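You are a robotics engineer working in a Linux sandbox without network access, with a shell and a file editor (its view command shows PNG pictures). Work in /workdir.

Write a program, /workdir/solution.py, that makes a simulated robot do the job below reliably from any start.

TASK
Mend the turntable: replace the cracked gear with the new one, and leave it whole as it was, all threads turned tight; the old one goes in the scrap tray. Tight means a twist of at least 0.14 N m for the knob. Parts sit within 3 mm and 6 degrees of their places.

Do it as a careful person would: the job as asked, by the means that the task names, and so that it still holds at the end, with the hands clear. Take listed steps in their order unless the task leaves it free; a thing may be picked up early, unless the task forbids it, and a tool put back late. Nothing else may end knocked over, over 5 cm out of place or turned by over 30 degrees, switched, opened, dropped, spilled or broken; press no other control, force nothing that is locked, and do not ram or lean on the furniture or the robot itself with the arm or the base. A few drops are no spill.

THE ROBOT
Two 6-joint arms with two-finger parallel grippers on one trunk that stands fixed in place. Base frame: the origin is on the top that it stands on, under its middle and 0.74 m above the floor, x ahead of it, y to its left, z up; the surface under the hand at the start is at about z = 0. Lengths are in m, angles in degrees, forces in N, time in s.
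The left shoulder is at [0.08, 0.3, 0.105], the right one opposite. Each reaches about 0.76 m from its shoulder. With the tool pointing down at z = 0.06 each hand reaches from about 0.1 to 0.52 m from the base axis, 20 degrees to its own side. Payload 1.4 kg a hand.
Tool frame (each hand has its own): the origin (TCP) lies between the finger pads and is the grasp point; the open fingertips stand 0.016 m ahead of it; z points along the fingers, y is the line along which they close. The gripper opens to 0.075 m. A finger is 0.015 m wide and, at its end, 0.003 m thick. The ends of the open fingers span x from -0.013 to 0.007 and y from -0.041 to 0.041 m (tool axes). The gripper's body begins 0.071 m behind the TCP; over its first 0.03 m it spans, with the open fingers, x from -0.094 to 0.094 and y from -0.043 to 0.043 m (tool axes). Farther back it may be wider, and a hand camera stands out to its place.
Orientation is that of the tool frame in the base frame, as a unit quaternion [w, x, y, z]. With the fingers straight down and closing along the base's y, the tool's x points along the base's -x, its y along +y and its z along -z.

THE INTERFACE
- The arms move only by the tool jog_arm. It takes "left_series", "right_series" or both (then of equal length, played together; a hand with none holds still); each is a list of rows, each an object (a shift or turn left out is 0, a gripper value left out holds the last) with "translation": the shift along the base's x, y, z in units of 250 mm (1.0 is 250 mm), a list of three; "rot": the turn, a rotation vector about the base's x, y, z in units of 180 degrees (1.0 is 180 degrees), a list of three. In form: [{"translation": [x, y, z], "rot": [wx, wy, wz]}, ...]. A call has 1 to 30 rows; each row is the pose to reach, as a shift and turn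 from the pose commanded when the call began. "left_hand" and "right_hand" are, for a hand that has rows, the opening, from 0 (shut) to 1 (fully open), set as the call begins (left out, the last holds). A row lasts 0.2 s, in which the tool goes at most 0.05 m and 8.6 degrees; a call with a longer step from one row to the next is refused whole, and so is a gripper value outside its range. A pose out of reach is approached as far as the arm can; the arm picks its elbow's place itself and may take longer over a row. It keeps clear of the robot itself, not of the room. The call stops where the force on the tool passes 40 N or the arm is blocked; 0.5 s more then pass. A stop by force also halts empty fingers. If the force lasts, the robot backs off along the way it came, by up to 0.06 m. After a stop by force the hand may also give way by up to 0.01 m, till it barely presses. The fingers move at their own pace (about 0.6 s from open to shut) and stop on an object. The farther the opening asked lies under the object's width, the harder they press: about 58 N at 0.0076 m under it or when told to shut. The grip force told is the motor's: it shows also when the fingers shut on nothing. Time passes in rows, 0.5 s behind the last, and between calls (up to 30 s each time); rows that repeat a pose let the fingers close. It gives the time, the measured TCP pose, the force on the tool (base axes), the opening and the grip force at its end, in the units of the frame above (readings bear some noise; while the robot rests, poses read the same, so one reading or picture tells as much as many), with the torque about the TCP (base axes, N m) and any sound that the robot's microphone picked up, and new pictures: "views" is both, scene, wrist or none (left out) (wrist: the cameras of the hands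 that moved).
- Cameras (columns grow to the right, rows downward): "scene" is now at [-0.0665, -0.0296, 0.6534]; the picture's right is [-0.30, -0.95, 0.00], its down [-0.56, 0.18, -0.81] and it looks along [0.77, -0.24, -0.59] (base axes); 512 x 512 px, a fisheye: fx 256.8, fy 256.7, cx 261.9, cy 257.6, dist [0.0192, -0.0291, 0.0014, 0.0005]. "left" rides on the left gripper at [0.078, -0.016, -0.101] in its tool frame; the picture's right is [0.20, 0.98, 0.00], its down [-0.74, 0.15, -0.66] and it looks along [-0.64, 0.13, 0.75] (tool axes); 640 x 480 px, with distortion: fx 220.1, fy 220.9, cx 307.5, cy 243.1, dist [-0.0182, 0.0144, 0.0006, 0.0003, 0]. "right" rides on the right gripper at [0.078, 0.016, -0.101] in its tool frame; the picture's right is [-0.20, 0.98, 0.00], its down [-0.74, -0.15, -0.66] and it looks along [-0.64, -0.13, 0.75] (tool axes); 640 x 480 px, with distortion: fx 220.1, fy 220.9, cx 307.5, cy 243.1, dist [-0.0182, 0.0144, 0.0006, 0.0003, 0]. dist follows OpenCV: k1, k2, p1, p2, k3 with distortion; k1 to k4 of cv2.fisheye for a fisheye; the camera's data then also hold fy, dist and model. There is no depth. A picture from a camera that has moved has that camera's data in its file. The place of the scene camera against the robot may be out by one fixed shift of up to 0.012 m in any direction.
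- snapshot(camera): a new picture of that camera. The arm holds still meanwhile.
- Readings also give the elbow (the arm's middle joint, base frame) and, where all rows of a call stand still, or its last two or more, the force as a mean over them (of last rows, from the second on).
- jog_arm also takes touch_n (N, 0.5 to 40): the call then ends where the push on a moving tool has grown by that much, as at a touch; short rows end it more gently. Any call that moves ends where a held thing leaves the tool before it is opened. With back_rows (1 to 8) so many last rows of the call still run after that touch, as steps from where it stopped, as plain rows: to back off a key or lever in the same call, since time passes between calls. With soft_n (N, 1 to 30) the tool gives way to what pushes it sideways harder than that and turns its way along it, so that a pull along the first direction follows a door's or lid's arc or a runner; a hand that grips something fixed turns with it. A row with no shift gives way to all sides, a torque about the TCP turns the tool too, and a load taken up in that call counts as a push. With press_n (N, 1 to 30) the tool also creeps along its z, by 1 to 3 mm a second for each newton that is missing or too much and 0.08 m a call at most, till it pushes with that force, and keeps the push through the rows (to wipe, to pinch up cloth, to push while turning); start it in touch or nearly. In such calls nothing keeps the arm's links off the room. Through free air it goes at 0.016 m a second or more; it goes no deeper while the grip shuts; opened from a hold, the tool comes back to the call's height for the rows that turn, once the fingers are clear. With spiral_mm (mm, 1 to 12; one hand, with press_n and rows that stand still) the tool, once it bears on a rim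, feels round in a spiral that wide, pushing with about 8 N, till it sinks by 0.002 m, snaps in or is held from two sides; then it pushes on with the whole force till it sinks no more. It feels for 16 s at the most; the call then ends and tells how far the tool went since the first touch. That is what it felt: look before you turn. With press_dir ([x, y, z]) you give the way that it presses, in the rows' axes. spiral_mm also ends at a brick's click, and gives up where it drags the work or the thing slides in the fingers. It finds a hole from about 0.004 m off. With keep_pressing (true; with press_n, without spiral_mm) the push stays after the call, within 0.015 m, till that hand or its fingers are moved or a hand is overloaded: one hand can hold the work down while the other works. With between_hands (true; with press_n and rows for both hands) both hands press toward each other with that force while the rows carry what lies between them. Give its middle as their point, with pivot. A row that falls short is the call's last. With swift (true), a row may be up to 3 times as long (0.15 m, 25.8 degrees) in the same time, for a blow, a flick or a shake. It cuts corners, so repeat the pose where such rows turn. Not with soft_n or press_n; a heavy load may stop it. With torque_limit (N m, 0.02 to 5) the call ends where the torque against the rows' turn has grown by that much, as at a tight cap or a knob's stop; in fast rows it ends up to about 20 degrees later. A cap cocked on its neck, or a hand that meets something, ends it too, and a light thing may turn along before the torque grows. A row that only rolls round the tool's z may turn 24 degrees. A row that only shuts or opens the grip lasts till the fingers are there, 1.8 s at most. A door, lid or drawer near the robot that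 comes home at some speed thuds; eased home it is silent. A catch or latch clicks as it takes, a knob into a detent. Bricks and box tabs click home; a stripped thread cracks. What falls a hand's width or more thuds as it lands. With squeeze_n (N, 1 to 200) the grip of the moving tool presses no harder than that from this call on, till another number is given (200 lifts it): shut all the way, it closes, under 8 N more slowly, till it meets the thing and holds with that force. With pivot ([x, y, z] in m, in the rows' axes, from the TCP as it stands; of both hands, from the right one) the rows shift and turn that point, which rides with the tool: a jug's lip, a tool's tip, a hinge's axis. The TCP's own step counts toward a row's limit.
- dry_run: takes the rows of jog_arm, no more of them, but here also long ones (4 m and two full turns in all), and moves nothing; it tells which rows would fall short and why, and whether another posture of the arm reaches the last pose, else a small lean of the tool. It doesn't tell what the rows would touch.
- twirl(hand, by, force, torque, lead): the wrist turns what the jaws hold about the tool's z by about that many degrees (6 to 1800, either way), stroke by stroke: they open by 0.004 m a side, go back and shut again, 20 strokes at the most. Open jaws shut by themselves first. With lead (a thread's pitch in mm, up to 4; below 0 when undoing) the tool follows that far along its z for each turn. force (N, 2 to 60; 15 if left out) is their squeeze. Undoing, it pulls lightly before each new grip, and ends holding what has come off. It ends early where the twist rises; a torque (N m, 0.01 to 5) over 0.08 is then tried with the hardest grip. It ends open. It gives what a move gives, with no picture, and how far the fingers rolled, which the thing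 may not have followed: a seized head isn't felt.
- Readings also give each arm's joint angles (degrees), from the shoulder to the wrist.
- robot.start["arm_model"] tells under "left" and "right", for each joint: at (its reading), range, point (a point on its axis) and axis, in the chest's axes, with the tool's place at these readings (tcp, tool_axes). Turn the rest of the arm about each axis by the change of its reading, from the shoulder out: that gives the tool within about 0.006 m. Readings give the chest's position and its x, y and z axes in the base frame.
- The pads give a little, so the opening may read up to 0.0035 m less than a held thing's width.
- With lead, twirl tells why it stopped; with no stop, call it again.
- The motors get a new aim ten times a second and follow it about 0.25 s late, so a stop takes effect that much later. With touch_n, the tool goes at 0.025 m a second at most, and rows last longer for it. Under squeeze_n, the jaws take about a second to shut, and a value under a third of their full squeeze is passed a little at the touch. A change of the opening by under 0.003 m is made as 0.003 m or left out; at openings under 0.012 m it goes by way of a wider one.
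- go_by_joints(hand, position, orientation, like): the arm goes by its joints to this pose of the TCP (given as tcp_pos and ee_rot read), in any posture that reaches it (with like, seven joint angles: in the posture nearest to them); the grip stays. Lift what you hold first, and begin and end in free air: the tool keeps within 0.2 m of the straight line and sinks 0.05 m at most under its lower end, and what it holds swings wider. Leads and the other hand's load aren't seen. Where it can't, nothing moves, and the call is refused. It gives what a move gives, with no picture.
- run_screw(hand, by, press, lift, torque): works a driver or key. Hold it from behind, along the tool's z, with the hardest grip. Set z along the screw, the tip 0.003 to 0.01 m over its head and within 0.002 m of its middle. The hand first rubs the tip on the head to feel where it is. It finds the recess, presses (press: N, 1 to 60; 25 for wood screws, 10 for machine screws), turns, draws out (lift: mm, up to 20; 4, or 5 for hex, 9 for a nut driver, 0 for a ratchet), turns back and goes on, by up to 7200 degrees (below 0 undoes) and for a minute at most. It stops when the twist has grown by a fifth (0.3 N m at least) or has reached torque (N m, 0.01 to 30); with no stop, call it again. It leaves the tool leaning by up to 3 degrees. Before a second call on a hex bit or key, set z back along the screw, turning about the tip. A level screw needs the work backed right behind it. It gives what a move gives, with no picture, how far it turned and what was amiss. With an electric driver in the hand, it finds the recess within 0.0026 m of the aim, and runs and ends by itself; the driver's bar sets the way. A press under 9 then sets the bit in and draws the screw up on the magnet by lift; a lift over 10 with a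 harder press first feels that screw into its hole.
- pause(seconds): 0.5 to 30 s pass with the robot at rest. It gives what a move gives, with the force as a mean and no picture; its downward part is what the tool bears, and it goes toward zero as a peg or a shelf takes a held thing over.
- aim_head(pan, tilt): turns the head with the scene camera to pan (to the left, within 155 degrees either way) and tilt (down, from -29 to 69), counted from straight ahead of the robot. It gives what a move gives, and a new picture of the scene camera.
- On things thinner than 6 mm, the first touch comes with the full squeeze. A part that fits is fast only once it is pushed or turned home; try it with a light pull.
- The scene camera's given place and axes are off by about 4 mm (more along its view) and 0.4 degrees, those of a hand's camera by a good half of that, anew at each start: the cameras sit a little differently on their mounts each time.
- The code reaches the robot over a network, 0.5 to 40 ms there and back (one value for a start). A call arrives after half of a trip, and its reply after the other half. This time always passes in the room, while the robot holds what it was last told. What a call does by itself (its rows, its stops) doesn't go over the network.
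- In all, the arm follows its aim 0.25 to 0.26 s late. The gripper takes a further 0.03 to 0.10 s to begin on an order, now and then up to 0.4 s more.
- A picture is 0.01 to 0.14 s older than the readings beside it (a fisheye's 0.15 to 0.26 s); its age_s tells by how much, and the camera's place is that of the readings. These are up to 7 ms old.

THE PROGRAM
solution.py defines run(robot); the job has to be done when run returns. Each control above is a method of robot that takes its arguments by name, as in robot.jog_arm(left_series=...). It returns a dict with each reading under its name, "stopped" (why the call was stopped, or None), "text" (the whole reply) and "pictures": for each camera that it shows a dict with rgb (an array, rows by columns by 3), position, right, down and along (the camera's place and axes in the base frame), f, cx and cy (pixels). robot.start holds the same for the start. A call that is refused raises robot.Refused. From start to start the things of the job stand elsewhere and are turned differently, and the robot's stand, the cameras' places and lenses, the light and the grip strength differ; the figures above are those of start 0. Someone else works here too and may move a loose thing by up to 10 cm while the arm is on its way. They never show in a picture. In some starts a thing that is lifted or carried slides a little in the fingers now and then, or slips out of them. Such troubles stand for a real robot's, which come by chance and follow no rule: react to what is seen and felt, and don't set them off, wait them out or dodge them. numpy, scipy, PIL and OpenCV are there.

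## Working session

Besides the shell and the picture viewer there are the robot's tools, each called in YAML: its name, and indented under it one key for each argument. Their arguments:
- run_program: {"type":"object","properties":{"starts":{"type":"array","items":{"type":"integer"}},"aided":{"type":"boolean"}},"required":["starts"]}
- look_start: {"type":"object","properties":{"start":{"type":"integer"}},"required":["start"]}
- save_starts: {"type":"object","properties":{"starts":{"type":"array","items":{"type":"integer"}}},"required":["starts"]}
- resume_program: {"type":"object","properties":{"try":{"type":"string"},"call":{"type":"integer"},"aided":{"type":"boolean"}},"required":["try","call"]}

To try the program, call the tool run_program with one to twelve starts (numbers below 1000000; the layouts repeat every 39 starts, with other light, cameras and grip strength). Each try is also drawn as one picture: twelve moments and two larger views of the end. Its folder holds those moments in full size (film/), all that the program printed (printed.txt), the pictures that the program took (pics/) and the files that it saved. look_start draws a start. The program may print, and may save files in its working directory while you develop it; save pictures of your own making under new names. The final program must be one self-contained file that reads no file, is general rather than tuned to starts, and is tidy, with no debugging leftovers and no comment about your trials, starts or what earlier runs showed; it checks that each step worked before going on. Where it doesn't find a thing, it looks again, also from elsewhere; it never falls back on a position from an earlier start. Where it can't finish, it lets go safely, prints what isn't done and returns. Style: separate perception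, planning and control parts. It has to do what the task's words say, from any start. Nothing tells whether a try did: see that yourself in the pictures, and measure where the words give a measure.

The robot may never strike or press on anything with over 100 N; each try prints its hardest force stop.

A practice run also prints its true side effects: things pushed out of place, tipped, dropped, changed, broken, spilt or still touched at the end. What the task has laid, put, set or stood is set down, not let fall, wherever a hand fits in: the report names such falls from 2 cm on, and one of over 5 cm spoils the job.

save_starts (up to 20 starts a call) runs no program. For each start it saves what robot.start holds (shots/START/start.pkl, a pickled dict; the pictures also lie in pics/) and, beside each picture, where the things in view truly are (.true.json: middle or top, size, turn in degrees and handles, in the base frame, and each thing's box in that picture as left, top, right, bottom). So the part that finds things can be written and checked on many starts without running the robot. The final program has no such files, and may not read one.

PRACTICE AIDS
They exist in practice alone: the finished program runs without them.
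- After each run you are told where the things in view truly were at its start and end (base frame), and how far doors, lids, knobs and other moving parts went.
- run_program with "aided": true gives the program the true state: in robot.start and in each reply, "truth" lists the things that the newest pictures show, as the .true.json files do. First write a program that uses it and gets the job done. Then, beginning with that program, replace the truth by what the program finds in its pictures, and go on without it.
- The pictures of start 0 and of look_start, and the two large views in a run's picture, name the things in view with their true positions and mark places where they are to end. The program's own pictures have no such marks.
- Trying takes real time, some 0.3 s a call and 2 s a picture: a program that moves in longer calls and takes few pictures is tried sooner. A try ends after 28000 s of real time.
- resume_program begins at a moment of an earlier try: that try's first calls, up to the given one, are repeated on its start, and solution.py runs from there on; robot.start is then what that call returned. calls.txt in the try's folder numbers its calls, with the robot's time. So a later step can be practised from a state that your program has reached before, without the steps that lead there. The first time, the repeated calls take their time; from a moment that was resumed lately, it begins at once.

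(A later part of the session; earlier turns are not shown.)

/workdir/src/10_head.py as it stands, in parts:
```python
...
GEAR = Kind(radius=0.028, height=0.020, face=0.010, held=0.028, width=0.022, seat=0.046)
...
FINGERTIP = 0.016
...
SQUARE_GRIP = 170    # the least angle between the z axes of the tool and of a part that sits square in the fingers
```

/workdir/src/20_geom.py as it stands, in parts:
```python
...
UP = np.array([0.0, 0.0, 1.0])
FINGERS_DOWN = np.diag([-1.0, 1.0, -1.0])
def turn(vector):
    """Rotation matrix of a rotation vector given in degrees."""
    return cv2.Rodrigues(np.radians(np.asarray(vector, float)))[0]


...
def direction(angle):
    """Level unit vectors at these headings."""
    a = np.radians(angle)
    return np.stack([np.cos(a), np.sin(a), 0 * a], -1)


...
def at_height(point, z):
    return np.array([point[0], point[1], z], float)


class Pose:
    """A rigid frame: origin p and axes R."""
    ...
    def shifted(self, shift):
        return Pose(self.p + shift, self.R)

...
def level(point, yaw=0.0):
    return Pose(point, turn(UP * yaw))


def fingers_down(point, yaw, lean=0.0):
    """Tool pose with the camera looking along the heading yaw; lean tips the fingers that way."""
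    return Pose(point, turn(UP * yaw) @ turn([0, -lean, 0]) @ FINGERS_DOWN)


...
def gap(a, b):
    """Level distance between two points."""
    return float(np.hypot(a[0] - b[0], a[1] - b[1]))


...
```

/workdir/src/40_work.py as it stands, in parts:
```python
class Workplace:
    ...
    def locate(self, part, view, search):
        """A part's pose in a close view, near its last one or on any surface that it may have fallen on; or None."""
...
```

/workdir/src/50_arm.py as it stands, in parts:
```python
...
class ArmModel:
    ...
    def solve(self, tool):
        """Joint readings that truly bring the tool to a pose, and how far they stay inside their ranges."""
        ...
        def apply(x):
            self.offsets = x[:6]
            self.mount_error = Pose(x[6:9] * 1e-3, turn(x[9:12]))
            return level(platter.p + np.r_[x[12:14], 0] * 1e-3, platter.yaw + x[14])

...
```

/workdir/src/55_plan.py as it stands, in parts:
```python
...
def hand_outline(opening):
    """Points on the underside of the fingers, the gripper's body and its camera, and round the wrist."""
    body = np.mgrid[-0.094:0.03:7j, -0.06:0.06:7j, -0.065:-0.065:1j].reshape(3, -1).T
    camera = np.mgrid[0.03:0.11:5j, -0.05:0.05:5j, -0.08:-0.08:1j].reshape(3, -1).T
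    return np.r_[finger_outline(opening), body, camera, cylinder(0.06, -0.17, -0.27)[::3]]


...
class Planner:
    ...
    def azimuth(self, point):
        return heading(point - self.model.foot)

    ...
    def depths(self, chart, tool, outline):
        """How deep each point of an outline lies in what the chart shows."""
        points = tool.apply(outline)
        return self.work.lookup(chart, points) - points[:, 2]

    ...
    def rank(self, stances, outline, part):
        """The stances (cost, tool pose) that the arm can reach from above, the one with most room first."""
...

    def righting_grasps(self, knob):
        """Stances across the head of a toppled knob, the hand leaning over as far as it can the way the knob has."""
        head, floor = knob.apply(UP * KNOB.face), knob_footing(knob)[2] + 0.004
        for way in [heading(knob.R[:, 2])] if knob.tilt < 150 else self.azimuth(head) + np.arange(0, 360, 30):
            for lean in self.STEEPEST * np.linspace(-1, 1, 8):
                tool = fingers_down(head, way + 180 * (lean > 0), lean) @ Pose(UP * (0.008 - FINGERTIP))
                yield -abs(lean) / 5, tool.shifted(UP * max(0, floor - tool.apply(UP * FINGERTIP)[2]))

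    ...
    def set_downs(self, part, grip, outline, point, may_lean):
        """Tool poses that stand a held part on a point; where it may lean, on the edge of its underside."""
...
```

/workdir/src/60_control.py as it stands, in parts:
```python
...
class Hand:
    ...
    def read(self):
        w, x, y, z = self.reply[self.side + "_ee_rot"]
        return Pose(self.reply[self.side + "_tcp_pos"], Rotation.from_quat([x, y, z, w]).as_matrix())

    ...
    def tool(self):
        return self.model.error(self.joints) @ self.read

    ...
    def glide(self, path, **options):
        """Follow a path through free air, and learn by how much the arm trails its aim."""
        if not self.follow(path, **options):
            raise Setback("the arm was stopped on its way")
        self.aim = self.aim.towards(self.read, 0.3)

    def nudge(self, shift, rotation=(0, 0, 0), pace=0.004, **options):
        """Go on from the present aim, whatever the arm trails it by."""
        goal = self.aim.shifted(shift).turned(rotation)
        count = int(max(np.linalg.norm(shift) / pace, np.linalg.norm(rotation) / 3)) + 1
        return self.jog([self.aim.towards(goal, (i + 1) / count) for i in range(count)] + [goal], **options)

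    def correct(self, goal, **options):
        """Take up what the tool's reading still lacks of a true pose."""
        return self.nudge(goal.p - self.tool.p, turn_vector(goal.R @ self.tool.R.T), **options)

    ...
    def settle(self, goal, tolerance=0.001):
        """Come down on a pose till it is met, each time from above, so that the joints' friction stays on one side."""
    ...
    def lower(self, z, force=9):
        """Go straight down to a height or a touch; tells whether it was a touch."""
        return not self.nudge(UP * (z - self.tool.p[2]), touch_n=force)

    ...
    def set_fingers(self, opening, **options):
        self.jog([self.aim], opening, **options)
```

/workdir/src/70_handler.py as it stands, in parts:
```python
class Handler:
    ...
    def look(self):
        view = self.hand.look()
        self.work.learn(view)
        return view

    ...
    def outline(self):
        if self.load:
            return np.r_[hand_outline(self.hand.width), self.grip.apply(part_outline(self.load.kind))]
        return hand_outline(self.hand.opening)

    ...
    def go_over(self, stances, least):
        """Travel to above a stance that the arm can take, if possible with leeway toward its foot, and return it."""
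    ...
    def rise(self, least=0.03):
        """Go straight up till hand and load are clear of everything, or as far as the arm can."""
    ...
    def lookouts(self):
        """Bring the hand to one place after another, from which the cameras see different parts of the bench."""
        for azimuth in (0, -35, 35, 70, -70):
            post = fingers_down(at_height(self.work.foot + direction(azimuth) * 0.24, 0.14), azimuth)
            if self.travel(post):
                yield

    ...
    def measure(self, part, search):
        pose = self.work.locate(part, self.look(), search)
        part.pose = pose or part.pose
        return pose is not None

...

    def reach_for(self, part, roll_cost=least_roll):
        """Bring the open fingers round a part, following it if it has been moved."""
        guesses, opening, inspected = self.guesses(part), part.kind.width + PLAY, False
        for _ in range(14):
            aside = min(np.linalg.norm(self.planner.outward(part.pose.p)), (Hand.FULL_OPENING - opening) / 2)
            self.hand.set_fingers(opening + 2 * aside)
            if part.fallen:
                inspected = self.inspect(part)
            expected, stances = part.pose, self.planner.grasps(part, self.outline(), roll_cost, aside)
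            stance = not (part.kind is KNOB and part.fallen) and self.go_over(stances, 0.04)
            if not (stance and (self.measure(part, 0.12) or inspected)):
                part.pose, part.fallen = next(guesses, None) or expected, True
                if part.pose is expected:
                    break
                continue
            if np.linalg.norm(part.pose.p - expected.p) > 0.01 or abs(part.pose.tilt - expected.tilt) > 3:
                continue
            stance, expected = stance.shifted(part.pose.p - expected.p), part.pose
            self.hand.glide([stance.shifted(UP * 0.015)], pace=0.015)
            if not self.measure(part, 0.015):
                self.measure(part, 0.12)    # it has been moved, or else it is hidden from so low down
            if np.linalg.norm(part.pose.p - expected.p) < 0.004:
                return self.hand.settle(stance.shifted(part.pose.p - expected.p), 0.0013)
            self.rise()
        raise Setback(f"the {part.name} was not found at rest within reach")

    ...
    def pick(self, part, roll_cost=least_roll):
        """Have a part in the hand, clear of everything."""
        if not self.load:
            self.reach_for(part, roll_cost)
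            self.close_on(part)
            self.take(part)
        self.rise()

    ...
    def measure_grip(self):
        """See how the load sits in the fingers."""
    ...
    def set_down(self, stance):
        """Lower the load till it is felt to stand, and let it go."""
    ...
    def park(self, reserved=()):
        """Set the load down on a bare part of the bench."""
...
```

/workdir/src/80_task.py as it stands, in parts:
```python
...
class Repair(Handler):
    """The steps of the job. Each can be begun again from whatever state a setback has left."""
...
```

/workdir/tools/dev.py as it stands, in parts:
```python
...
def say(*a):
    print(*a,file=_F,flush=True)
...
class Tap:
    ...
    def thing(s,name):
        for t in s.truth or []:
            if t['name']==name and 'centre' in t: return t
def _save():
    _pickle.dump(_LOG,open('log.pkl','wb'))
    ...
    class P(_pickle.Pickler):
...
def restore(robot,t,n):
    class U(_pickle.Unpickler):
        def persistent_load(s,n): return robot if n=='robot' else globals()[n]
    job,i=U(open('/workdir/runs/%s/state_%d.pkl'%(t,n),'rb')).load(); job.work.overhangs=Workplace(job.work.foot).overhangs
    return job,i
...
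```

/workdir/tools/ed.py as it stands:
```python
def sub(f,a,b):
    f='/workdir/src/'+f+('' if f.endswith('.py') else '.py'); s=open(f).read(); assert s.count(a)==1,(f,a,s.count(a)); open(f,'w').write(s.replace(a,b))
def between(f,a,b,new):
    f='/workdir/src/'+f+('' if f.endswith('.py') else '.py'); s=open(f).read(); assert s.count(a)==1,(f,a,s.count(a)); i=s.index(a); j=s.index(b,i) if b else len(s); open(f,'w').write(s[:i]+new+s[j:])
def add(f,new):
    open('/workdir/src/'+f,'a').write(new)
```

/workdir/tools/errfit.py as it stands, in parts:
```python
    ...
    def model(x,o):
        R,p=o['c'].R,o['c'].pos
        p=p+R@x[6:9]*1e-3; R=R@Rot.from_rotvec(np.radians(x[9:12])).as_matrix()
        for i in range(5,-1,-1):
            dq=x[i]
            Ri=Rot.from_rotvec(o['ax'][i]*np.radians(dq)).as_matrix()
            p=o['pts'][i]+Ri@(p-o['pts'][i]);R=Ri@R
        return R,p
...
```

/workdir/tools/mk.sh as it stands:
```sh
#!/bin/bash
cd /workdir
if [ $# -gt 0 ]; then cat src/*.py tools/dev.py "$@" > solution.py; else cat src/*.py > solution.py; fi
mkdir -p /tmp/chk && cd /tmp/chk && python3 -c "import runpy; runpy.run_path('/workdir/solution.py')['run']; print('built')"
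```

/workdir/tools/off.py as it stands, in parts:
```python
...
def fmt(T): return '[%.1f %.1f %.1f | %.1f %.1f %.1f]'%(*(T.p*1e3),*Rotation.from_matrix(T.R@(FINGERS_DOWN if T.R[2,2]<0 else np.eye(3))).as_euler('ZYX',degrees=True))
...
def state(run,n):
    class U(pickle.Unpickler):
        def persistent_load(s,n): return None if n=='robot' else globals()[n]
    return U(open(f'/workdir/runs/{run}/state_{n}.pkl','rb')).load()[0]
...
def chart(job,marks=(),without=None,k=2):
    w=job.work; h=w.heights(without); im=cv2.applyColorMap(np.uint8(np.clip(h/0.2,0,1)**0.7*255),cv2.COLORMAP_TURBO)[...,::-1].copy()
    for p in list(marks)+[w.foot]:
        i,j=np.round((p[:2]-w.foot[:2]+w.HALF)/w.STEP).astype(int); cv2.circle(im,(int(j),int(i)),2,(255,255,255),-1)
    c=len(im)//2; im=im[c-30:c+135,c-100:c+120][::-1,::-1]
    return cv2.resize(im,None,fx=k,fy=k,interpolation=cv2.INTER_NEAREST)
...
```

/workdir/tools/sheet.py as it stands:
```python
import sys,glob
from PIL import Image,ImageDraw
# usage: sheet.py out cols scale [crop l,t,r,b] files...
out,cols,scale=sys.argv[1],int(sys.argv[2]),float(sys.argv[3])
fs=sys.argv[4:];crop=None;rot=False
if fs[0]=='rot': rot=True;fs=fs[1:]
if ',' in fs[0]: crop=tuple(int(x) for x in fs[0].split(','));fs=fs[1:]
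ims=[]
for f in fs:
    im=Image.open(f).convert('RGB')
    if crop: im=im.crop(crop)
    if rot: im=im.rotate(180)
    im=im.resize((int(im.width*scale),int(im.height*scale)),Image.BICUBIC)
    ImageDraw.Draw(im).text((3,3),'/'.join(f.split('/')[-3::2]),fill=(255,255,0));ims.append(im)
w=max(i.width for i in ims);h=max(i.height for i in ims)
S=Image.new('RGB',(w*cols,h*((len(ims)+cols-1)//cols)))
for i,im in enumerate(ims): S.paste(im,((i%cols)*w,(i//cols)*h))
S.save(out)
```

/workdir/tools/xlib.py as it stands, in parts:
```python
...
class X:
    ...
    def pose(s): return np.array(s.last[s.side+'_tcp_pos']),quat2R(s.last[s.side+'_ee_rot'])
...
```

```bash
cd /workdir && rm -rf bak/src10 && cp -r src bak/src10 && python3 - <<'EOF'
exec(open('/workdir/tools/ed.py').read())
sub('55_plan','''    def righting_grasps(self, knob):''','''    def draws(self, gear):
        """Stances with the shut fingertips on the outer edge of a gear, the hand slanting away from the arm's foot."""
        edge = level(gear.pose.p, self.azimuth(gear.pose.p)) @ Pose([0.02, 0, GEAR.face])
        stances = [(abs(slant - 40) / 10, edge @ Pose(R=turn([0, slant, 0]) @ turn(UP * roll) @ FINGERS_DOWN))
                   for slant, roll in product((30, 40, 50), (-90, 90))]
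        return self.rank([(cost, tips @ Pose(-UP * FINGERTIP)) for cost, tips in stances], hand_outline(0), gear)

    def righting_grasps(self, knob):''')
sub('70_handler','''    def reach_for(self, part, roll_cost=least_roll):''','''    def draw_out(self, gear):
        """Slide a gear that lies too near the arm's foot to be gripped out into the open, under the fingertips."""
        hand = self.hand
        hand.set_fingers(0)
        stance = self.go_over(self.planner.draws(gear), 0.03)
        if stance:
            way = direction(self.planner.azimuth(gear.pose.p)) * 0.06
            hand.glide([stance.shifted(UP * 0.02)], pace=0.012)
            hand.correct(stance.shifted(UP * 0.012))
            if hand.lower(stance.p[2] - 0.012):
                hand.nudge(way, press_n=6, press_dir=list(-UP))
                gear.pose, gear.fallen = gear.pose.shifted(way), True
            self.rise()

    def reach_for(self, part, roll_cost=least_roll):''')
sub('70_handler','''        for _ in range(14):
            aside =''','''        for _ in range(14):
            if part.kind is GEAR and gap(part.pose.p, self.work.foot) < 0.075:
                self.draw_out(part)
            aside =''')
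EOF
python3 tools/lint.py; tools/mk.sh tools/x6.py; echo "062_start222 665" > resume.txt; python3 - <<'EOF'
exec(open('/workdir/tools/off.py').read())
job=state('062_start222',665); w,P=job.work,job.planner; print(fmt(w.new_gear.pose), w.new_gear.fallen)
for s in P.draws(w.new_gear): print(fmt(s), P.model.solve(s), P.depths(P.chart(w.new_gear,0.004),s,hand_outline(0)).max())
EOF
```

```text
undefined set() set()
unused [] []
long [] lines 1679
built
[104.9 -280.2 2.0 | 0.7 0.2 -0.2] True
[130.5 -268.7 25.9 | 114.1 0.0 30.0] (array([ 39.4012,  -6.8496, 141.7156,  73.3679,  80.7622, -80.6663]), np.float64(14.632072458375418)) -0.010542833756452524
[130.5 -268.7 25.9 | -65.9 0.0 -30.0] (array([  8.7012,  -6.8718, 141.7233,  73.3844,  95.9736,  72.5889]), np.float64(14.615583080987562)) 0.007272556552720945
```

resume_program:
  try: "062_start222"
  call: 665
  aided: true

```text
start 222: the program ran to its end; ended at 600 s after 288 calls; force stops 0; side effects: none; picture: runs/063_start222/film.png
truly, at the start (base frame, m): new gear middle [0.149, -0.195, 0.01], turned -15.0 degrees; marker platter middle [0.277, -0.1, 0.077], turned -90.0 degrees; knob middle [0.277, -0.1, 0.098], turned -90.0 degrees; scrap tray top [0.299, -0.307, 0.004], turned 7.0 degrees; scrap tray middle [0.299, -0.307, 0.014], turned 7.0 degrees; leaflet middle [0.548, -0.216, 0.133], turned -107.0 degrees; rubber pad middle [0.367, -0.535, 0.012], turned -75.0 degrees; toothed rack middle [0.282, -0.576, 0.017], turned -85.0 degrees; pinion middle [0.217, -0.54, 0.009], turned 0.0 degrees; gripper finger middle [0.377, -0.615, 0.043], turned -100.0 degrees; servo middle [0.215, -0.62, 0.025], turned -78.0 degrees
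truly, at the end (base frame, m): idler wheel middle [0.277, -0.136, 0.047], turned -90.0 degrees; marker platter middle [0.277, -0.1, 0.077], turned -90.0 degrees; knob middle [0.277, -0.1, 0.098], turned 36.0 degrees; cracked gear middle [0.298, -0.307, 0.014], turned -135.0 degrees; scrap tray top [0.299, -0.307, 0.004], turned 7.0 degrees; scrap tray middle [0.299, -0.307, 0.014], turned 7.0 degrees; leaflet middle [0.548, -0.216, 0.133], turned -107.0 degrees; rubber pad middle [0.367, -0.535, 0.012], turned -75.0 degrees; pinion middle [0.217, -0.54, 0.009], turned 0.0 degrees; toothed rack middle [0.282, -0.576, 0.017], turned -85.0 degrees; gripper finger middle [0.377, -0.615, 0.043], turned -100.0 degrees; servo middle [0.215, -0.62, 0.025], turned -78.0 degrees
Trouble at 'fit the new gear': the arm was stopped on its way.
left []
```

```bash
cd /workdir && grep -v "would fall short" runs/063_start222/dev.txt | head -60 | cut -c1-260; grep -c "would fall short" runs/063_start222/dev.txt;  head -12 runs/063_start222/dev.txt | cut -c1-300
```

```text
>> STEP fit the new gear 665 314s
>> CHECKPOINT 665 6
  #666 315.7s series=1 hand=0.0 [154.4 -250.9 73.6 | -16.7 23.5 3.7] F [-0.3, 1.0, 0.5] Mz -0.03 w 0.0 43.3
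  #668 dry_run every row is in reach
  #669 322.2s series=26 [154.3 -253.1 59.7 | 116.9 -3.5 28.8] F [2.5, 0.5, 0.5] Mz 0.04 w 0.0 42.9
  #670 323.6s series=4 [133.3 -261.5 46.6 | 117.6 -3.7 30.0] F [4.8, 0.3, 0.0] Mz 0.09 w 0.0 43.1
  #671 324.9s series=4 [133.9 -260.9 35.9 | 117.0 -3.6 29.1] F [0.5, 0.5, 2.3] Mz 0.04 w 0.0 43.4
  #672 326.9s series=7 touch_n=9 [124.3 -268.6 23.8 | 116.1 -2.6 32.2] F [0.6, 0.2, -2.5] Mz 0.0 w 0.0 43.0 stopped in row 7: TOUCH; aim on line
  #673 330.8s series=17 press_n=6 press_dir=[np.float64(-0.0), np.float64(-0.0), np.float64(-1.0)] [161.0 -254.9 19.5 | 114.2 -0.7 37.8] F [-4.6, 0.8, 9.5] Mz 0.0 w 0.0 42.7
  #674 332.4s series=4 [164.5 -253.1 34.8 | 114.3 -0.6 36.6] F [0.6, 0.1, -2.2] Mz 0.03 w 0.0 42.7
  #675 333.3s series=1 hand=0.507 [164.3 -253.2 35.5 | 114.4 -0.6 36.4] F [2.0, 1.1, -2.2] Mz 0.01 w 38.1 0.0
  #703 dry_run every row is in reach
  #704 342.1s series=24 [203.0 -235.7 54.5 | 23.3 -0.7 15.4] F [3.7, 1.6, 0.7] Mz 0.04 w 38.1 0.1 right hand out of reach, approached as far as the arm can: row 15 (row 15: the arm would meet the robot's body; short by 0.0 m and 3.0 degrees)
>> SETBACK 704 the arm was stopped on its way
  #705 343.0s series=1 hand=0.721 [203.5 -235.7 54.6 | 22.6 -0.7 15.4] F [2.4, 1.5, -0.6] Mz 0.01 w 53.9 0.0
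  #706 344.1s series=2 [206.0 -236.0 68.5 | 22.1 -1.3 15.2] F [-0.6, 0.2, -2.9] Mz 0.05 w 53.9 0.0
>> STEP fit the new gear 706 344s
>> CHECKPOINT 706 6
  #707 345.1s series=1 hand=0.507 [205.8 -235.9 68.8 | 22.0 -1.2 15.2] F [-2.2, 0.3, -2.1] Mz 0.08 w 38.1 0.2
  #743 dry_run every row is in reach
  #744 352.2s series=8 [164.3 -255.5 102.1 | -26.1 -0.1 1.8] F [0.3, 1.4, -2.4] Mz 0.03 w 38.1 0.1
> measure new gear True [124.0 -280.1 1.3 | -1.6 -0.2 -0.5] ([0.128, -0.279, 0.01], -15.0, 0)
  #801 dry_run every row is in reach
  #802 365.3s series=5 [164.0 -276.7 72.8 | -24.4 23.7 2.5] F [-3.5, 0.4, -1.5] Mz 0.0 w 38.1 0.1
> measure new gear True [121.2 -279.3 1.4 | -1.2 1.3 -0.3] ([0.128, -0.279, 0.01], -15.0, 0)
  #804 366.8s series=4 [131.2 -280.4 50.3 | -24.1 25.3 3.3] F [2.7, 1.2, 0.4] Mz -0.09 w 38.1 0.0
> measure new gear True [121.3 -279.9 0.3 | -1.1 -0.8 0.8] ([0.128, -0.279, 0.01], -15.0, 0)
  #806 368.7s series=6 [131.9 -283.8 34.1 | -22.7 23.8 3.8] F [0.0, -0.1, 2.4] Mz -0.05 w 38.1 0.0
  #807 370.4s series=6 [132.6 -283.3 30.9 | -22.6 24.2 3.7] F [-0.5, -0.5, 2.5] Mz 0.02 w 38.1 0.2
  #808 371.4s series=1 hand=0.0 [132.5 -283.3 30.8 | -22.6 24.2 3.7] F [-0.4, 0.1, 2.8] Mz -0.03 w 20.1 56.5
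  #809 374.4s series=8 touch_n=25 [178.7 -271.6 35.7 | -22.0 23.8 3.4] F [-3.4, -0.3, -1.4] Mz 0.06 w 20.1 56.3
  #810 376.8s series=7 touch_n=25 [179.9 -272.1 74.4 | -22.2 23.5 3.4] F [0.0, -0.1, -3.7] Mz 0.03 w 20.1 55.9
> grip new gear True [-5.1 0.5 29.3 | -28.9 -22.1 13.4] at [169.2 -269.7 44.3 | -0.0 -0.7 -2.2] ([0.175, -0.269, 0.053], -14.0, 1)
> grip new gear True [-5.1 0.4 29.2 | -28.9 -22.0 13.6] at [169.1 -269.8 44.3 | -0.0 -0.7 -2.4] ([0.175, -0.269, 0.053], -14.0, 1)
  #814 dry_run every row is in reach
  #815 382.2s series=19 [154.0 -133.7 74.1 | 106.3 23.9 4.8] F [-0.5, -0.8, 1.6] Mz -0.08 w 20.1 55.9
> grip new gear True [-4.8 -1.7 28.3 | -29.7 -24.7 18.2] at [156.5 -147.3 47.7 | 127.9 -2.8 -4.1] ([0.158, -0.149, 0.053], 114.0, 1)
  #817 383.5s series=3 [153.9 -134.5 50.8 | 107.0 23.9 5.1] F [0.5, 0.5, 2.8] Mz -0.08 w 20.1 56.5
  #818 384.6s series=3 [154.9 -133.8 45.1 | 107.3 23.9 4.6] F [-0.5, -0.7, 1.4] Mz -0.06 w 20.1 56.5
  #819 386.8s series=10 touch_n=9 [158.7 -142.2 29.9 | 108.0 26.8 4.5] F [0.0, -0.2, -1.8] Mz -0.01 w 20.1 56.2 stopped in row 8: TOUCH; aim on line
  #820 387.8s series=1 hand=0.507 [158.0 -141.8 29.8 | 108.1 26.8 4.5] F [0.8, 4.2, -2.0] Mz 0.05 w 38.1 0.1
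  #821 389.2s series=4 [156.8 -139.9 67.8 | 108.2 26.0 4.1] F [1.6, 0.4, -3.2] Mz 0.1 w 38.1 0.0
> measure new gear True [160.9 -156.8 2.7 | 5.9 -1.5 0.9] ([0.164, -0.158, 0.01], 117.0, 0)
  #823 394.1s series=1 hand=0.507 [156.7 -140.0 68.2 | 108.2 26.0 4.1] F [1.4, 1.1, -2.1] Mz 0.07 w 38.1 0.1
  #824 dry_run every row is in reach
  #825 396.7s series=9 [163.3 -151.6 101.2 | 59.4 -1.9 1.3] F [0.9, 0.0, -3.7] Mz 0.02 w 38.1 0.1
> measure new gear True [161.2 -157.3 2.2 | 5.0 -0.2 0.1] ([0.164, -0.158, 0.01], 117.0, 0)
  #827 dry_run every row is in reach
  #828 403.6s series=8 [161.0 -148.4 73.0 | 102.6 -2.1 0.7] F [2.6, 2.8, 0.4] Mz -0.1 w 38.1 0.0
> measure new gear True [160.9 -157.4 2.6 | 5.6 0.2 -0.0] ([0.164, -0.158, 0.01], 117.0, 0)
  #830 405.1s series=3 [161.1 -151.4 48.3 | 103.3 -1.8 1.1] F [-1.3, 0.5, 1.9] Mz -0.06 w 38.1 0.1
> measure new gear True [161.7 -157.1 1.8 | 5.3 0.2 0.3] ([0.164, -0.158, 0.01], 117.0, 0)
  #832 406.9s series=6 [162.0 -147.8 31.5 | 103.9 -1.9 0.8] F [0.1, 0.4, 2.4] Mz -0.07 w 38.1 0.1
  #833 408.7s series=6 [161.7 -149.6 30.2 | 103.9 -2.0 0.7] F [-0.2, -0.5, 2.1] Mz 0.03 w 38.1 0.0
  #834 409.6s series=1 hand=0.0 [161.9 -149.5 30.0 | 103.9 -1.9 0.8] F [-1.5, -2.9, 0.2] Mz 0.0 w 19.8 55.7
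  #835 412.2s series=7 touch_n=25 [163.3 -149.5 70.4 | 103.8 -2.0 0.6] F [-0.1, -0.6, -2.8] Mz -0.02 w 19.8 55.5
> grip new gear True [0.2 -0.6 26.8 | 94.8 -0.5 -0.4] at [162.8 -156.7 42.2 | 4.9 -0.5 0.7] ([0.165, -0.158, 0.05], 116.0, 0)
  #837 dry_run every row is in reach
  #838 415.1s series=10 [281.2 -94.9 140.8 | 50.6 -1.1 1.5] F [-4.5, -4.4, -3.7] Mz 0.05 w 19.8 56.6
> grip new gear True [-0.4 -0.6 27.5 | 95.5 -1.7 1.1] at [279.6 -99.3 111.9 | -49.0 -1.7 -1.1] ([0.282, -0.098, 0.121], 63.0, 0)
118
>> STEP fit the new gear 665 314s
>> CHECKPOINT 665 6
  #666 315.7s series=1 hand=0.0 [154.4 -250.9 73.6 | -16.7 23.5 3.7] F [-0.3, 1.0, 0.5] Mz -0.03 w 0.0 43.3
  #667 dry_run right hand would fall short: row 3, 4, 5, 6, 7, 8, 9, 10, 11, 12 (row 3: the arm would meet the robot's body; short by 0.001 m and 13.0 degrees; another posture of the arm reaches the last pose)
  #668 dry_run every row is in reach
  #669 322.2s series=26 [154.3 -253.1 59.7 | 116.9 -3.5 28.8] F [2.5, 0.5, 0.5] Mz 0.04 w 0.0 42.9
  #670 323.6s series=4 [133.3 -261.5 46.6 | 117.6 -3.7 30.0] F [4.8, 0.3, 0.0] Mz 0.09 w 0.0 43.1
  #671 324.9s series=4 [133.9 -260.9 35.9 | 117.0 -3.6 29.1] F [0.5, 0.5, 2.3] Mz 0.04 w 0.0 43.4
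  #672 326.9s series=7 touch_n=9 [124.3 -268.6 23.8 | 116.1 -2.6 32.2] F [0.6, 0.2, -2.5] Mz 0.0 w 0.0 43.0 stopped in row 7: TOUCH; aim on line
  #673 330.8s series=17 press_n=6 press_dir=[np.float64(-0.0), np.float64(-0.0), np.float64(-1.0)] [161.0 -254.9 19.5 | 114.2 -0.7 37.8] F [-4.6, 0.8, 9.5] Mz 0.0 w 0.0 42.7
  #674 332.4s series=4 [164.5 -253.1 34.8 | 114.3 -0.6 36.6] F [0.6, 0.1, -2.2] Mz 0.03 w 0.0 42.7
  #675 333.3s series=1 hand=0.507 [164.3 -253.2 35.5 | 114.4 -0.6 36.4] F [2.0, 1.1, -2.2] Mz 0.01 w 38.1 0.0
```

```bash
cd /workdir && cat > tools/x11.py <<'EOF'
def run(robot):
    robot=Tap(robot)
    try:
        job,first=restore(robot,*robot.resumed); hand=job.hand; gear=job.work.new_gear
        def show(tag):
            v=job.look(); t=robot.thing('new gear'); p=job.work.locate(gear,v,0.05)
            tips=hand.tool.apply(UP*FINGERTIP)
            say('>>>',tag,'tips',tips,'gear',p and fmt(p),t and (t['centre'],t['yaw'],t['tilt']))
        hand.set_fingers(0)
        stance=job.go_over(job.planner.draws(gear),0.03)
        show('over'); job.measure(gear,0.03); stance=job.planner.draws(gear)[0]
        hand.glide([stance.shifted(UP*0.02)],pace=0.012); show('low')
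        hand.settle(stance.shifted(UP*0.004)); show('settled')
        hand.lower(stance.p[2]-0.012); show('touch')
        way=direction(job.planner.azimuth(gear.pose.p))
        for i in range(4):
            hand.nudge(way*0.015,press_n=6,press_dir=[0,0,-1]); show('drag')
        job.rise(); show('up')
    finally: _save()
EOF
tools/mk.sh tools/x11.py
```

```text
built
```

resume_program:
  try: "062_start222"
  call: 665
  aided: true

```text
start 222: the program crashed; ended at 344 s after 7 calls; force stops 0; side effects: none; picture: runs/064_start222/film.png
truly, at the start (base frame, m): new gear middle [0.149, -0.195, 0.01], turned -15.0 degrees; marker platter middle [0.277, -0.1, 0.077], turned -90.0 degrees; knob middle [0.277, -0.1, 0.098], turned -90.0 degrees; scrap tray top [0.299, -0.307, 0.004], turned 7.0 degrees; scrap tray middle [0.299, -0.307, 0.014], turned 7.0 degrees; leaflet middle [0.548, -0.216, 0.133], turned -107.0 degrees; rubber pad middle [0.367, -0.535, 0.012], turned -75.0 degrees; toothed rack middle [0.282, -0.576, 0.017], turned -85.0 degrees; pinion middle [0.217, -0.54, 0.009], turned 0.0 degrees; gripper finger middle [0.377, -0.615, 0.043], turned -100.0 degrees; servo middle [0.215, -0.62, 0.025], turned -78.0 degrees
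truly, at the end (base frame, m): idler wheel middle [0.277, -0.136, 0.047], turned -90.0 degrees; new gear middle [0.111, -0.279, 0.01], turned -13.0 degrees; marker platter middle [0.201, -0.435, 0.011], turned -179.0 degrees; knob middle [0.223, 0.037, 0.011], turned -30.0 degrees; scrap tray middle [0.299, -0.307, 0.014], turned 7.0 degrees; toothed rack middle [0.282, -0.576, 0.017], turned -85.0 degrees; leaflet middle [0.548, -0.216, 0.133], turned -107.0 degrees
Traceback (most recent call last):
  File "solution.py", line 1748, in run
    hand.glide([stance.shifted(UP*0.02)],pace=0.012); show('low')
    ~~~~~~~~~~^^^^^^^^^^^^^^^^^^^^^^^^^^^^^^^^^^^^^^
  File "solution.py", line 1006, in glide
    raise Setback("the arm was stopped on its way")
<run_path>.Setback: the arm was stopped on its way
```

```bash
cd /workdir && cut -c1-300 runs/064_start222/dev.txt; ls runs/064_start222/pics; python3 - <<'EOF'
exec(open('/workdir/tools/off.py').read())
job=state('062_start222',665); print(job.hand.model.offsets, fmt(job.hand.model.mount_error))
EOF
```

```text
  #666 315.7s series=1 hand=0.0 [154.4 -250.9 73.6 | -16.7 23.5 3.7] F [-0.3, 1.0, 0.5] Mz -0.03 w 0.0 43.3
  #667 dry_run right hand would fall short: row 3, 4, 5, 6, 7, 8, 9, 10, 11, 12 (row 3: the arm would meet the robot's body; short by 0.001 m and 13.0 degrees; another posture of the arm reaches the last pose)
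  #668 dry_run every row is in reach
  #669 322.2s series=26 [154.3 -253.1 59.7 | 116.9 -3.5 28.8] F [2.5, 0.5, 0.5] Mz 0.04 w 0.0 42.9
>>> over tips [ 0.1439 -0.2642  0.0473] gear [106.7 -280.9 2.3 | 1.1 1.0 -0.2] ([0.111, -0.279, 0.01], -13.0, 0)
  #672 344.3s series=25 [151.4 -252.6 57.3 | 147.3 -18.9 22.8] F [2.1, 3.7, 0.1] Mz -0.08 w 0.0 42.8 right hand out of reach, approached as far as the arm can: row 5 (row 5: joint 4, 6 at its end (1 is at the shoulder); short by 0.001 m and 3.0 degrees)
708_right.json
708_right.png
709_right.json
709_right.png
[ 0.0067 -0.1992  0.755   0.3196  1.628   4.0433] [-0.3 -1.1 -0.6 | 0.3 0.3 -0.1]
```

```bash
cd /workdir && sed -i 's/show(.over.); job.measure(gear,0.03); stance=job.planner.draws(gear)\[0\]/show("over"); p0=gear.pose.p; job.measure(gear,0.03); stance=stance.shifted(at_height(gear.pose.p-p0,0))/' tools/x11.py && tools/mk.sh tools/x11.py
```

```text
built
```

resume_program:
  try: "062_start222"
  call: 665
  aided: true

```text
start 222: the program ran to its end; ended at 438 s after 22 calls; force stops 0; side effects: none; picture: runs/065_start222/film.png
truly, at the start (base frame, m): new gear middle [0.149, -0.195, 0.01], turned -15.0 degrees; marker platter middle [0.277, -0.1, 0.077], turned -90.0 degrees; knob middle [0.277, -0.1, 0.098], turned -90.0 degrees; scrap tray top [0.299, -0.307, 0.004], turned 7.0 degrees; scrap tray middle [0.299, -0.307, 0.014], turned 7.0 degrees; leaflet middle [0.548, -0.216, 0.133], turned -107.0 degrees; rubber pad middle [0.367, -0.535, 0.012], turned -75.0 degrees; toothed rack middle [0.282, -0.576, 0.017], turned -85.0 degrees; pinion middle [0.217, -0.54, 0.009], turned 0.0 degrees; gripper finger middle [0.377, -0.615, 0.043], turned -100.0 degrees; servo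 middle [0.215, -0.62, 0.025], turned -78.0 degrees
truly, at the end (base frame, m): idler wheel middle [0.277, -0.136, 0.047], turned -90.0 degrees; new gear middle [0.131, -0.281, 0.01], turned -14.0 degrees; marker platter middle [0.201, -0.435, 0.011], turned -179.0 degrees; knob middle [0.223, 0.037, 0.011], turned -30.0 degrees; cracked gear middle [0.298, -0.307, 0.014], turned -135.0 degrees; scrap tray top [0.299, -0.307, 0.004], turned 7.0 degrees; scrap tray middle [0.299, -0.307, 0.014], turned 7.0 degrees; pinion middle [0.217, -0.54, 0.009], turned 0.0 degrees; toothed rack middle [0.282, -0.576, 0.017], turned -85.0 degrees; servo middle [0.215, -0.62, 0.025], turned -78.0 degrees; leaflet middle [0.548, -0.216, 0.133], turned -107.0 degrees
```

```bash
cd /workdir && cut -c1-200 runs/065_start222/dev.txt | tail -n +5; python3 tools/sheet.py view/a.png 3 0.66 $(ls runs/065_start222/pics/*.png | sed -n '1p;3p;5p;6p;8p;10p')
```

```text
>>> over tips [ 0.1433 -0.2645  0.0473] gear [107.0 -280.9 2.6 | 1.1 0.7 -0.2] ([0.111, -0.279, 0.01], -13.0, 0)
  #672 343.9s series=4 [136.1 -262.4 46.1 | 117.5 -3.7 29.8] F [3.5, 1.8, 0.2] Mz 0.04 w 0.0 42.8
>>> low tips [ 0.1256 -0.2738  0.0339] gear [107.2 -280.6 3.1 | 1.0 0.7 -0.2] ([0.111, -0.279, 0.01], -13.0, 0)
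  #674 357.7s series=6 [136.4 -261.8 28.1 | 116.7 -3.7 29.5] F [-1.0, 1.2, 2.2] Mz 0.04 w 0.0 43.3
>>> settled tips [ 0.1257 -0.2732  0.0159] gear [107.5 -280.8 3.0 | 0.5 0.4 0.2] ([0.111, -0.279, 0.01], -13.0, 0)
  #676 372.2s series=5 touch_n=9 [129.4 -267.9 23.8 | 116.1 -2.8 31.8] F [0.3, 0.6, -2.1] Mz -0.02 w 0.0 43.3 stopped in row 5: TOUCH; aim on line
>>> touch tips [ 0.1183 -0.2796  0.0123] gear [100.4 -286.8 3.2 | 0.1 1.1 0.0] ([0.104, -0.286, 0.01], -14.0, 0)
  #678 381.8s series=5 press_n=6 press_dir=[0, 0, -1] [132.3 -268.1 22.2 | 114.7 -2.1 35.0] F [-4.9, -0.7, 3.7] Mz -0.04 w 0.0 42.4
>>> drag tips [ 0.1204 -0.2799  0.0117] gear [102.8 -287.8 2.1 | -1.1 -0.6 -1.7] ([0.104, -0.286, 0.01], -14.0, 0)
  #680 395.2s series=5 press_n=6 press_dir=[0, 0, -1] [141.2 -265.3 20.9 | 114.3 -1.8 36.5] F [-3.3, -0.8, 6.5] Mz -0.04 w 0.0 42.5
>>> drag tips [ 0.1289 -0.2771  0.0109] gear [108.5 -285.1 0.3 | -0.6 0.5 -1.7] ([0.111, -0.284, 0.01], -15.0, 0)
  #682 409.5s series=5 press_n=6 press_dir=[0, 0, -1] [152.1 -261.3 20.0 | 114.1 -1.6 37.4] F [-5.4, -1.1, 6.7] Mz -0.08 w 0.0 42.6
>>> drag tips [ 0.1396 -0.2732  0.0103] gear [119.2 -281.5 0.5 | -0.9 0.8 -0.5] ([0.121, -0.281, 0.01], -15.0, 0)
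  #684 423.2s series=5 press_n=6 press_dir=[0, 0, -1] [165.2 -257.0 19.7 | 114.2 -1.4 37.9] F [-5.6, -1.0, 7.8] Mz -0.1 w 0.0 42.9
>>> drag tips [ 0.1526 -0.2689  0.0102] gear [131.6 -276.7 0.2 | -1.0 0.9 -0.4] ([0.134, -0.276, 0.01], -15.0, 0)
  #686 438.2s series=4 [168.4 -255.7 34.2 | 114.3 -1.3 36.9] F [1.1, 0.6, -2.4] Mz 0.01 w 0.0 43.6
>>> up tips [ 0.1561 -0.2675  0.0244] gear [126.6 -282.4 3.0 | -0.2 1.0 -0.9] ([0.131, -0.281, 0.01], -14.0, 0)
```

View /workdir/view/a.png

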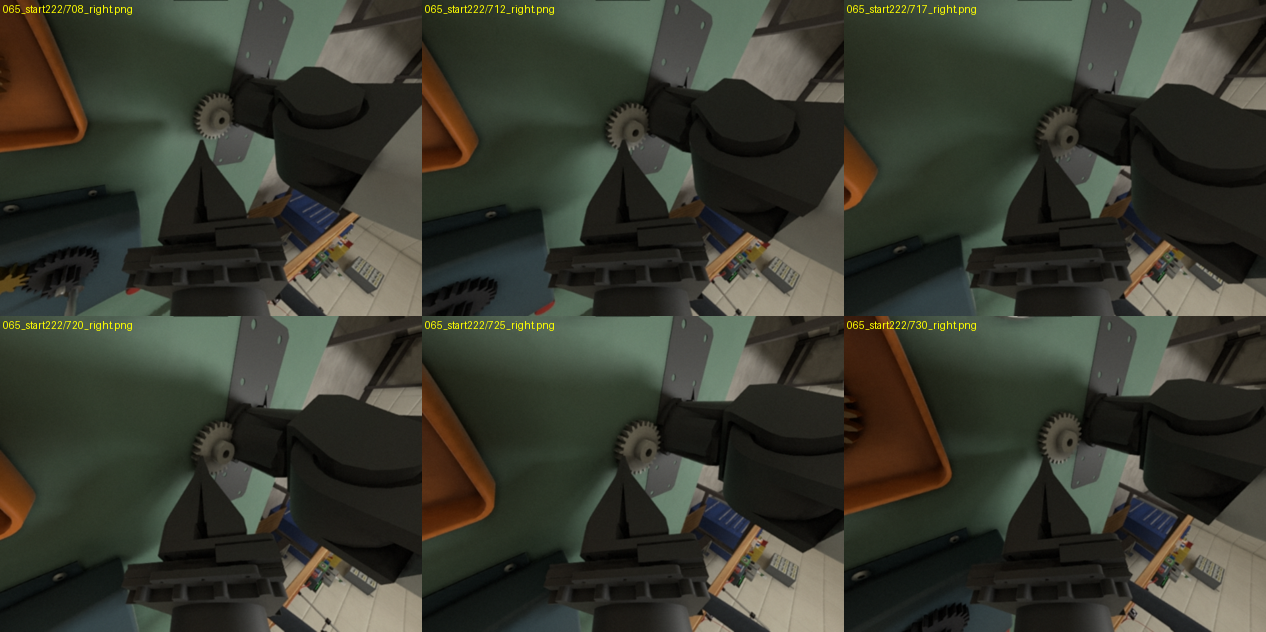

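```bash
cd /workdir && python3 - <<'EOF'
exec(open('/workdir/tools/ed.py').read())
between('55_plan','    def draws(self','    def righting_grasps','''    def draws(self, gear):
        """Stances with the shut fingertips on the outer edge of a gear, the hand slanting away from the arm's foot."""
        edge = level(gear.pose.p, self.azimuth(gear.pose.p)) @ Pose([0.02, 0, GEAR.face])
        tips = [edge @ Pose(R=turn([0, slant, 0])) @ fingers_down((0, 0, 0), roll)
                for slant, roll in product((30, 35, 25), (-90, 90))]
        return self.rank([(0, pose @ Pose(-UP * FINGERTIP)) for pose in tips], hand_outline(0), gear)

''')
between('70_handler','    def draw_out(self','    def reach_for','''    def draw_out(self, gear):
        """Slide a gear that lies too near the arm's foot to be gripped out into the open, under the fingertips."""
        hand, expected = self.hand, gear.pose
        hand.set_fingers(0)
        stance = self.go_over(self.planner.draws(gear), 0.03)
        if stance and self.measure(gear, 0.12) and gap(gear.pose.p, expected.p) < 0.02:
            stance = stance.shifted(at_height(gear.pose.p - expected.p, 0))
            hand.glide([stance.shifted(UP * 0.02)], pace=0.012)
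            hand.settle(stance.shifted(UP * 0.005), 0.002)
            if hand.lower(stance.p[2] - 0.012):
                hand.nudge(direction(self.planner.azimuth(gear.pose.p)) * 0.09, press_n=6, press_dir=[0, 0, -1])
            self.rise()
            gear.fallen = not self.measure(gear, 0.08)

''')
sub('70_handler','self.work.foot) < 0.075:','self.work.foot) < 0.07:')
EOF
cat > tools/x12.py <<'EOF'
_steps=Repair.steps
def _inject(self):
    w,P,hand=self.work,self.planner,self.hand; gear=w.new_gear; sgn=1 if hand.side=='right' else -1
    rng=np.random.default_rng(int(abs(self.robot.start['right_tcp_pos'][0]*1e5+self.robot.start['left_tcp_pos'][2]*1e6+hand.reply['time']*100)))
    az=sgn*rng.uniform(-10,75); home=gear.pose
    self.pick(gear); self.measure_grip()
    if self.grip.tilt<SQUARE_GRIP: self.park(); self.pick(gear); self.measure_grip()
    for r in (0.105,0.115,0.13):
        point=w.foot+direction(az)*r
        stance=self.go_over(P.set_downs(gear,self.grip,self.outline(),point,False),0.03)
        if stance: break
    self.set_down(stance); self.measure(gear,0.03)
    for _ in range(3):
        if gap(gear.pose.p,w.foot)<0.066: break
        hand.set_fingers(0); stance=self.go_over(P.draws(gear),0.03)
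        if not stance: break
        hand.glide([stance.shifted(UP*0.02)],pace=0.012); hand.settle(stance.shifted(UP*0.005),0.002); hand.lower(stance.p[2]-0.012)
        hand.nudge(-direction(P.azimuth(gear.pose.p))*(gap(gear.pose.p,w.foot)-0.055+0.005),press_n=6,press_dir=[0,0,-1])
        hand.nudge(UP*0.03); self.rise(); self.measure(gear,0.08)
    t=self.robot.thing('new gear'); print('INJECTED az %.0f reach %.3f'%(P.azimuth(gear.pose.p),gap(gear.pose.p,w.foot)),t and t['centre'])
    hand.set_fingers(0.04); next(self.lookouts(),None)
    gear.pose=level(w.foot+direction(P.azimuth(gear.pose.p)+20*sgn)*0.14); gear.fallen=False
def _steps2(self):
    s=_steps(self); return s[:1]+[('inject',lambda:_inject(self)),('pick again',lambda:(self.pick(self.work.new_gear),print('PICKED',self.robot.thing('new gear')['centre']),self.park()))]
Repair.steps=_steps2
EOF
python3 tools/lint.py; tools/mk.sh tools/x6.py tools/x12.py
```

```text
undefined set() set()
unused [] []
long [] lines 1679
built
```

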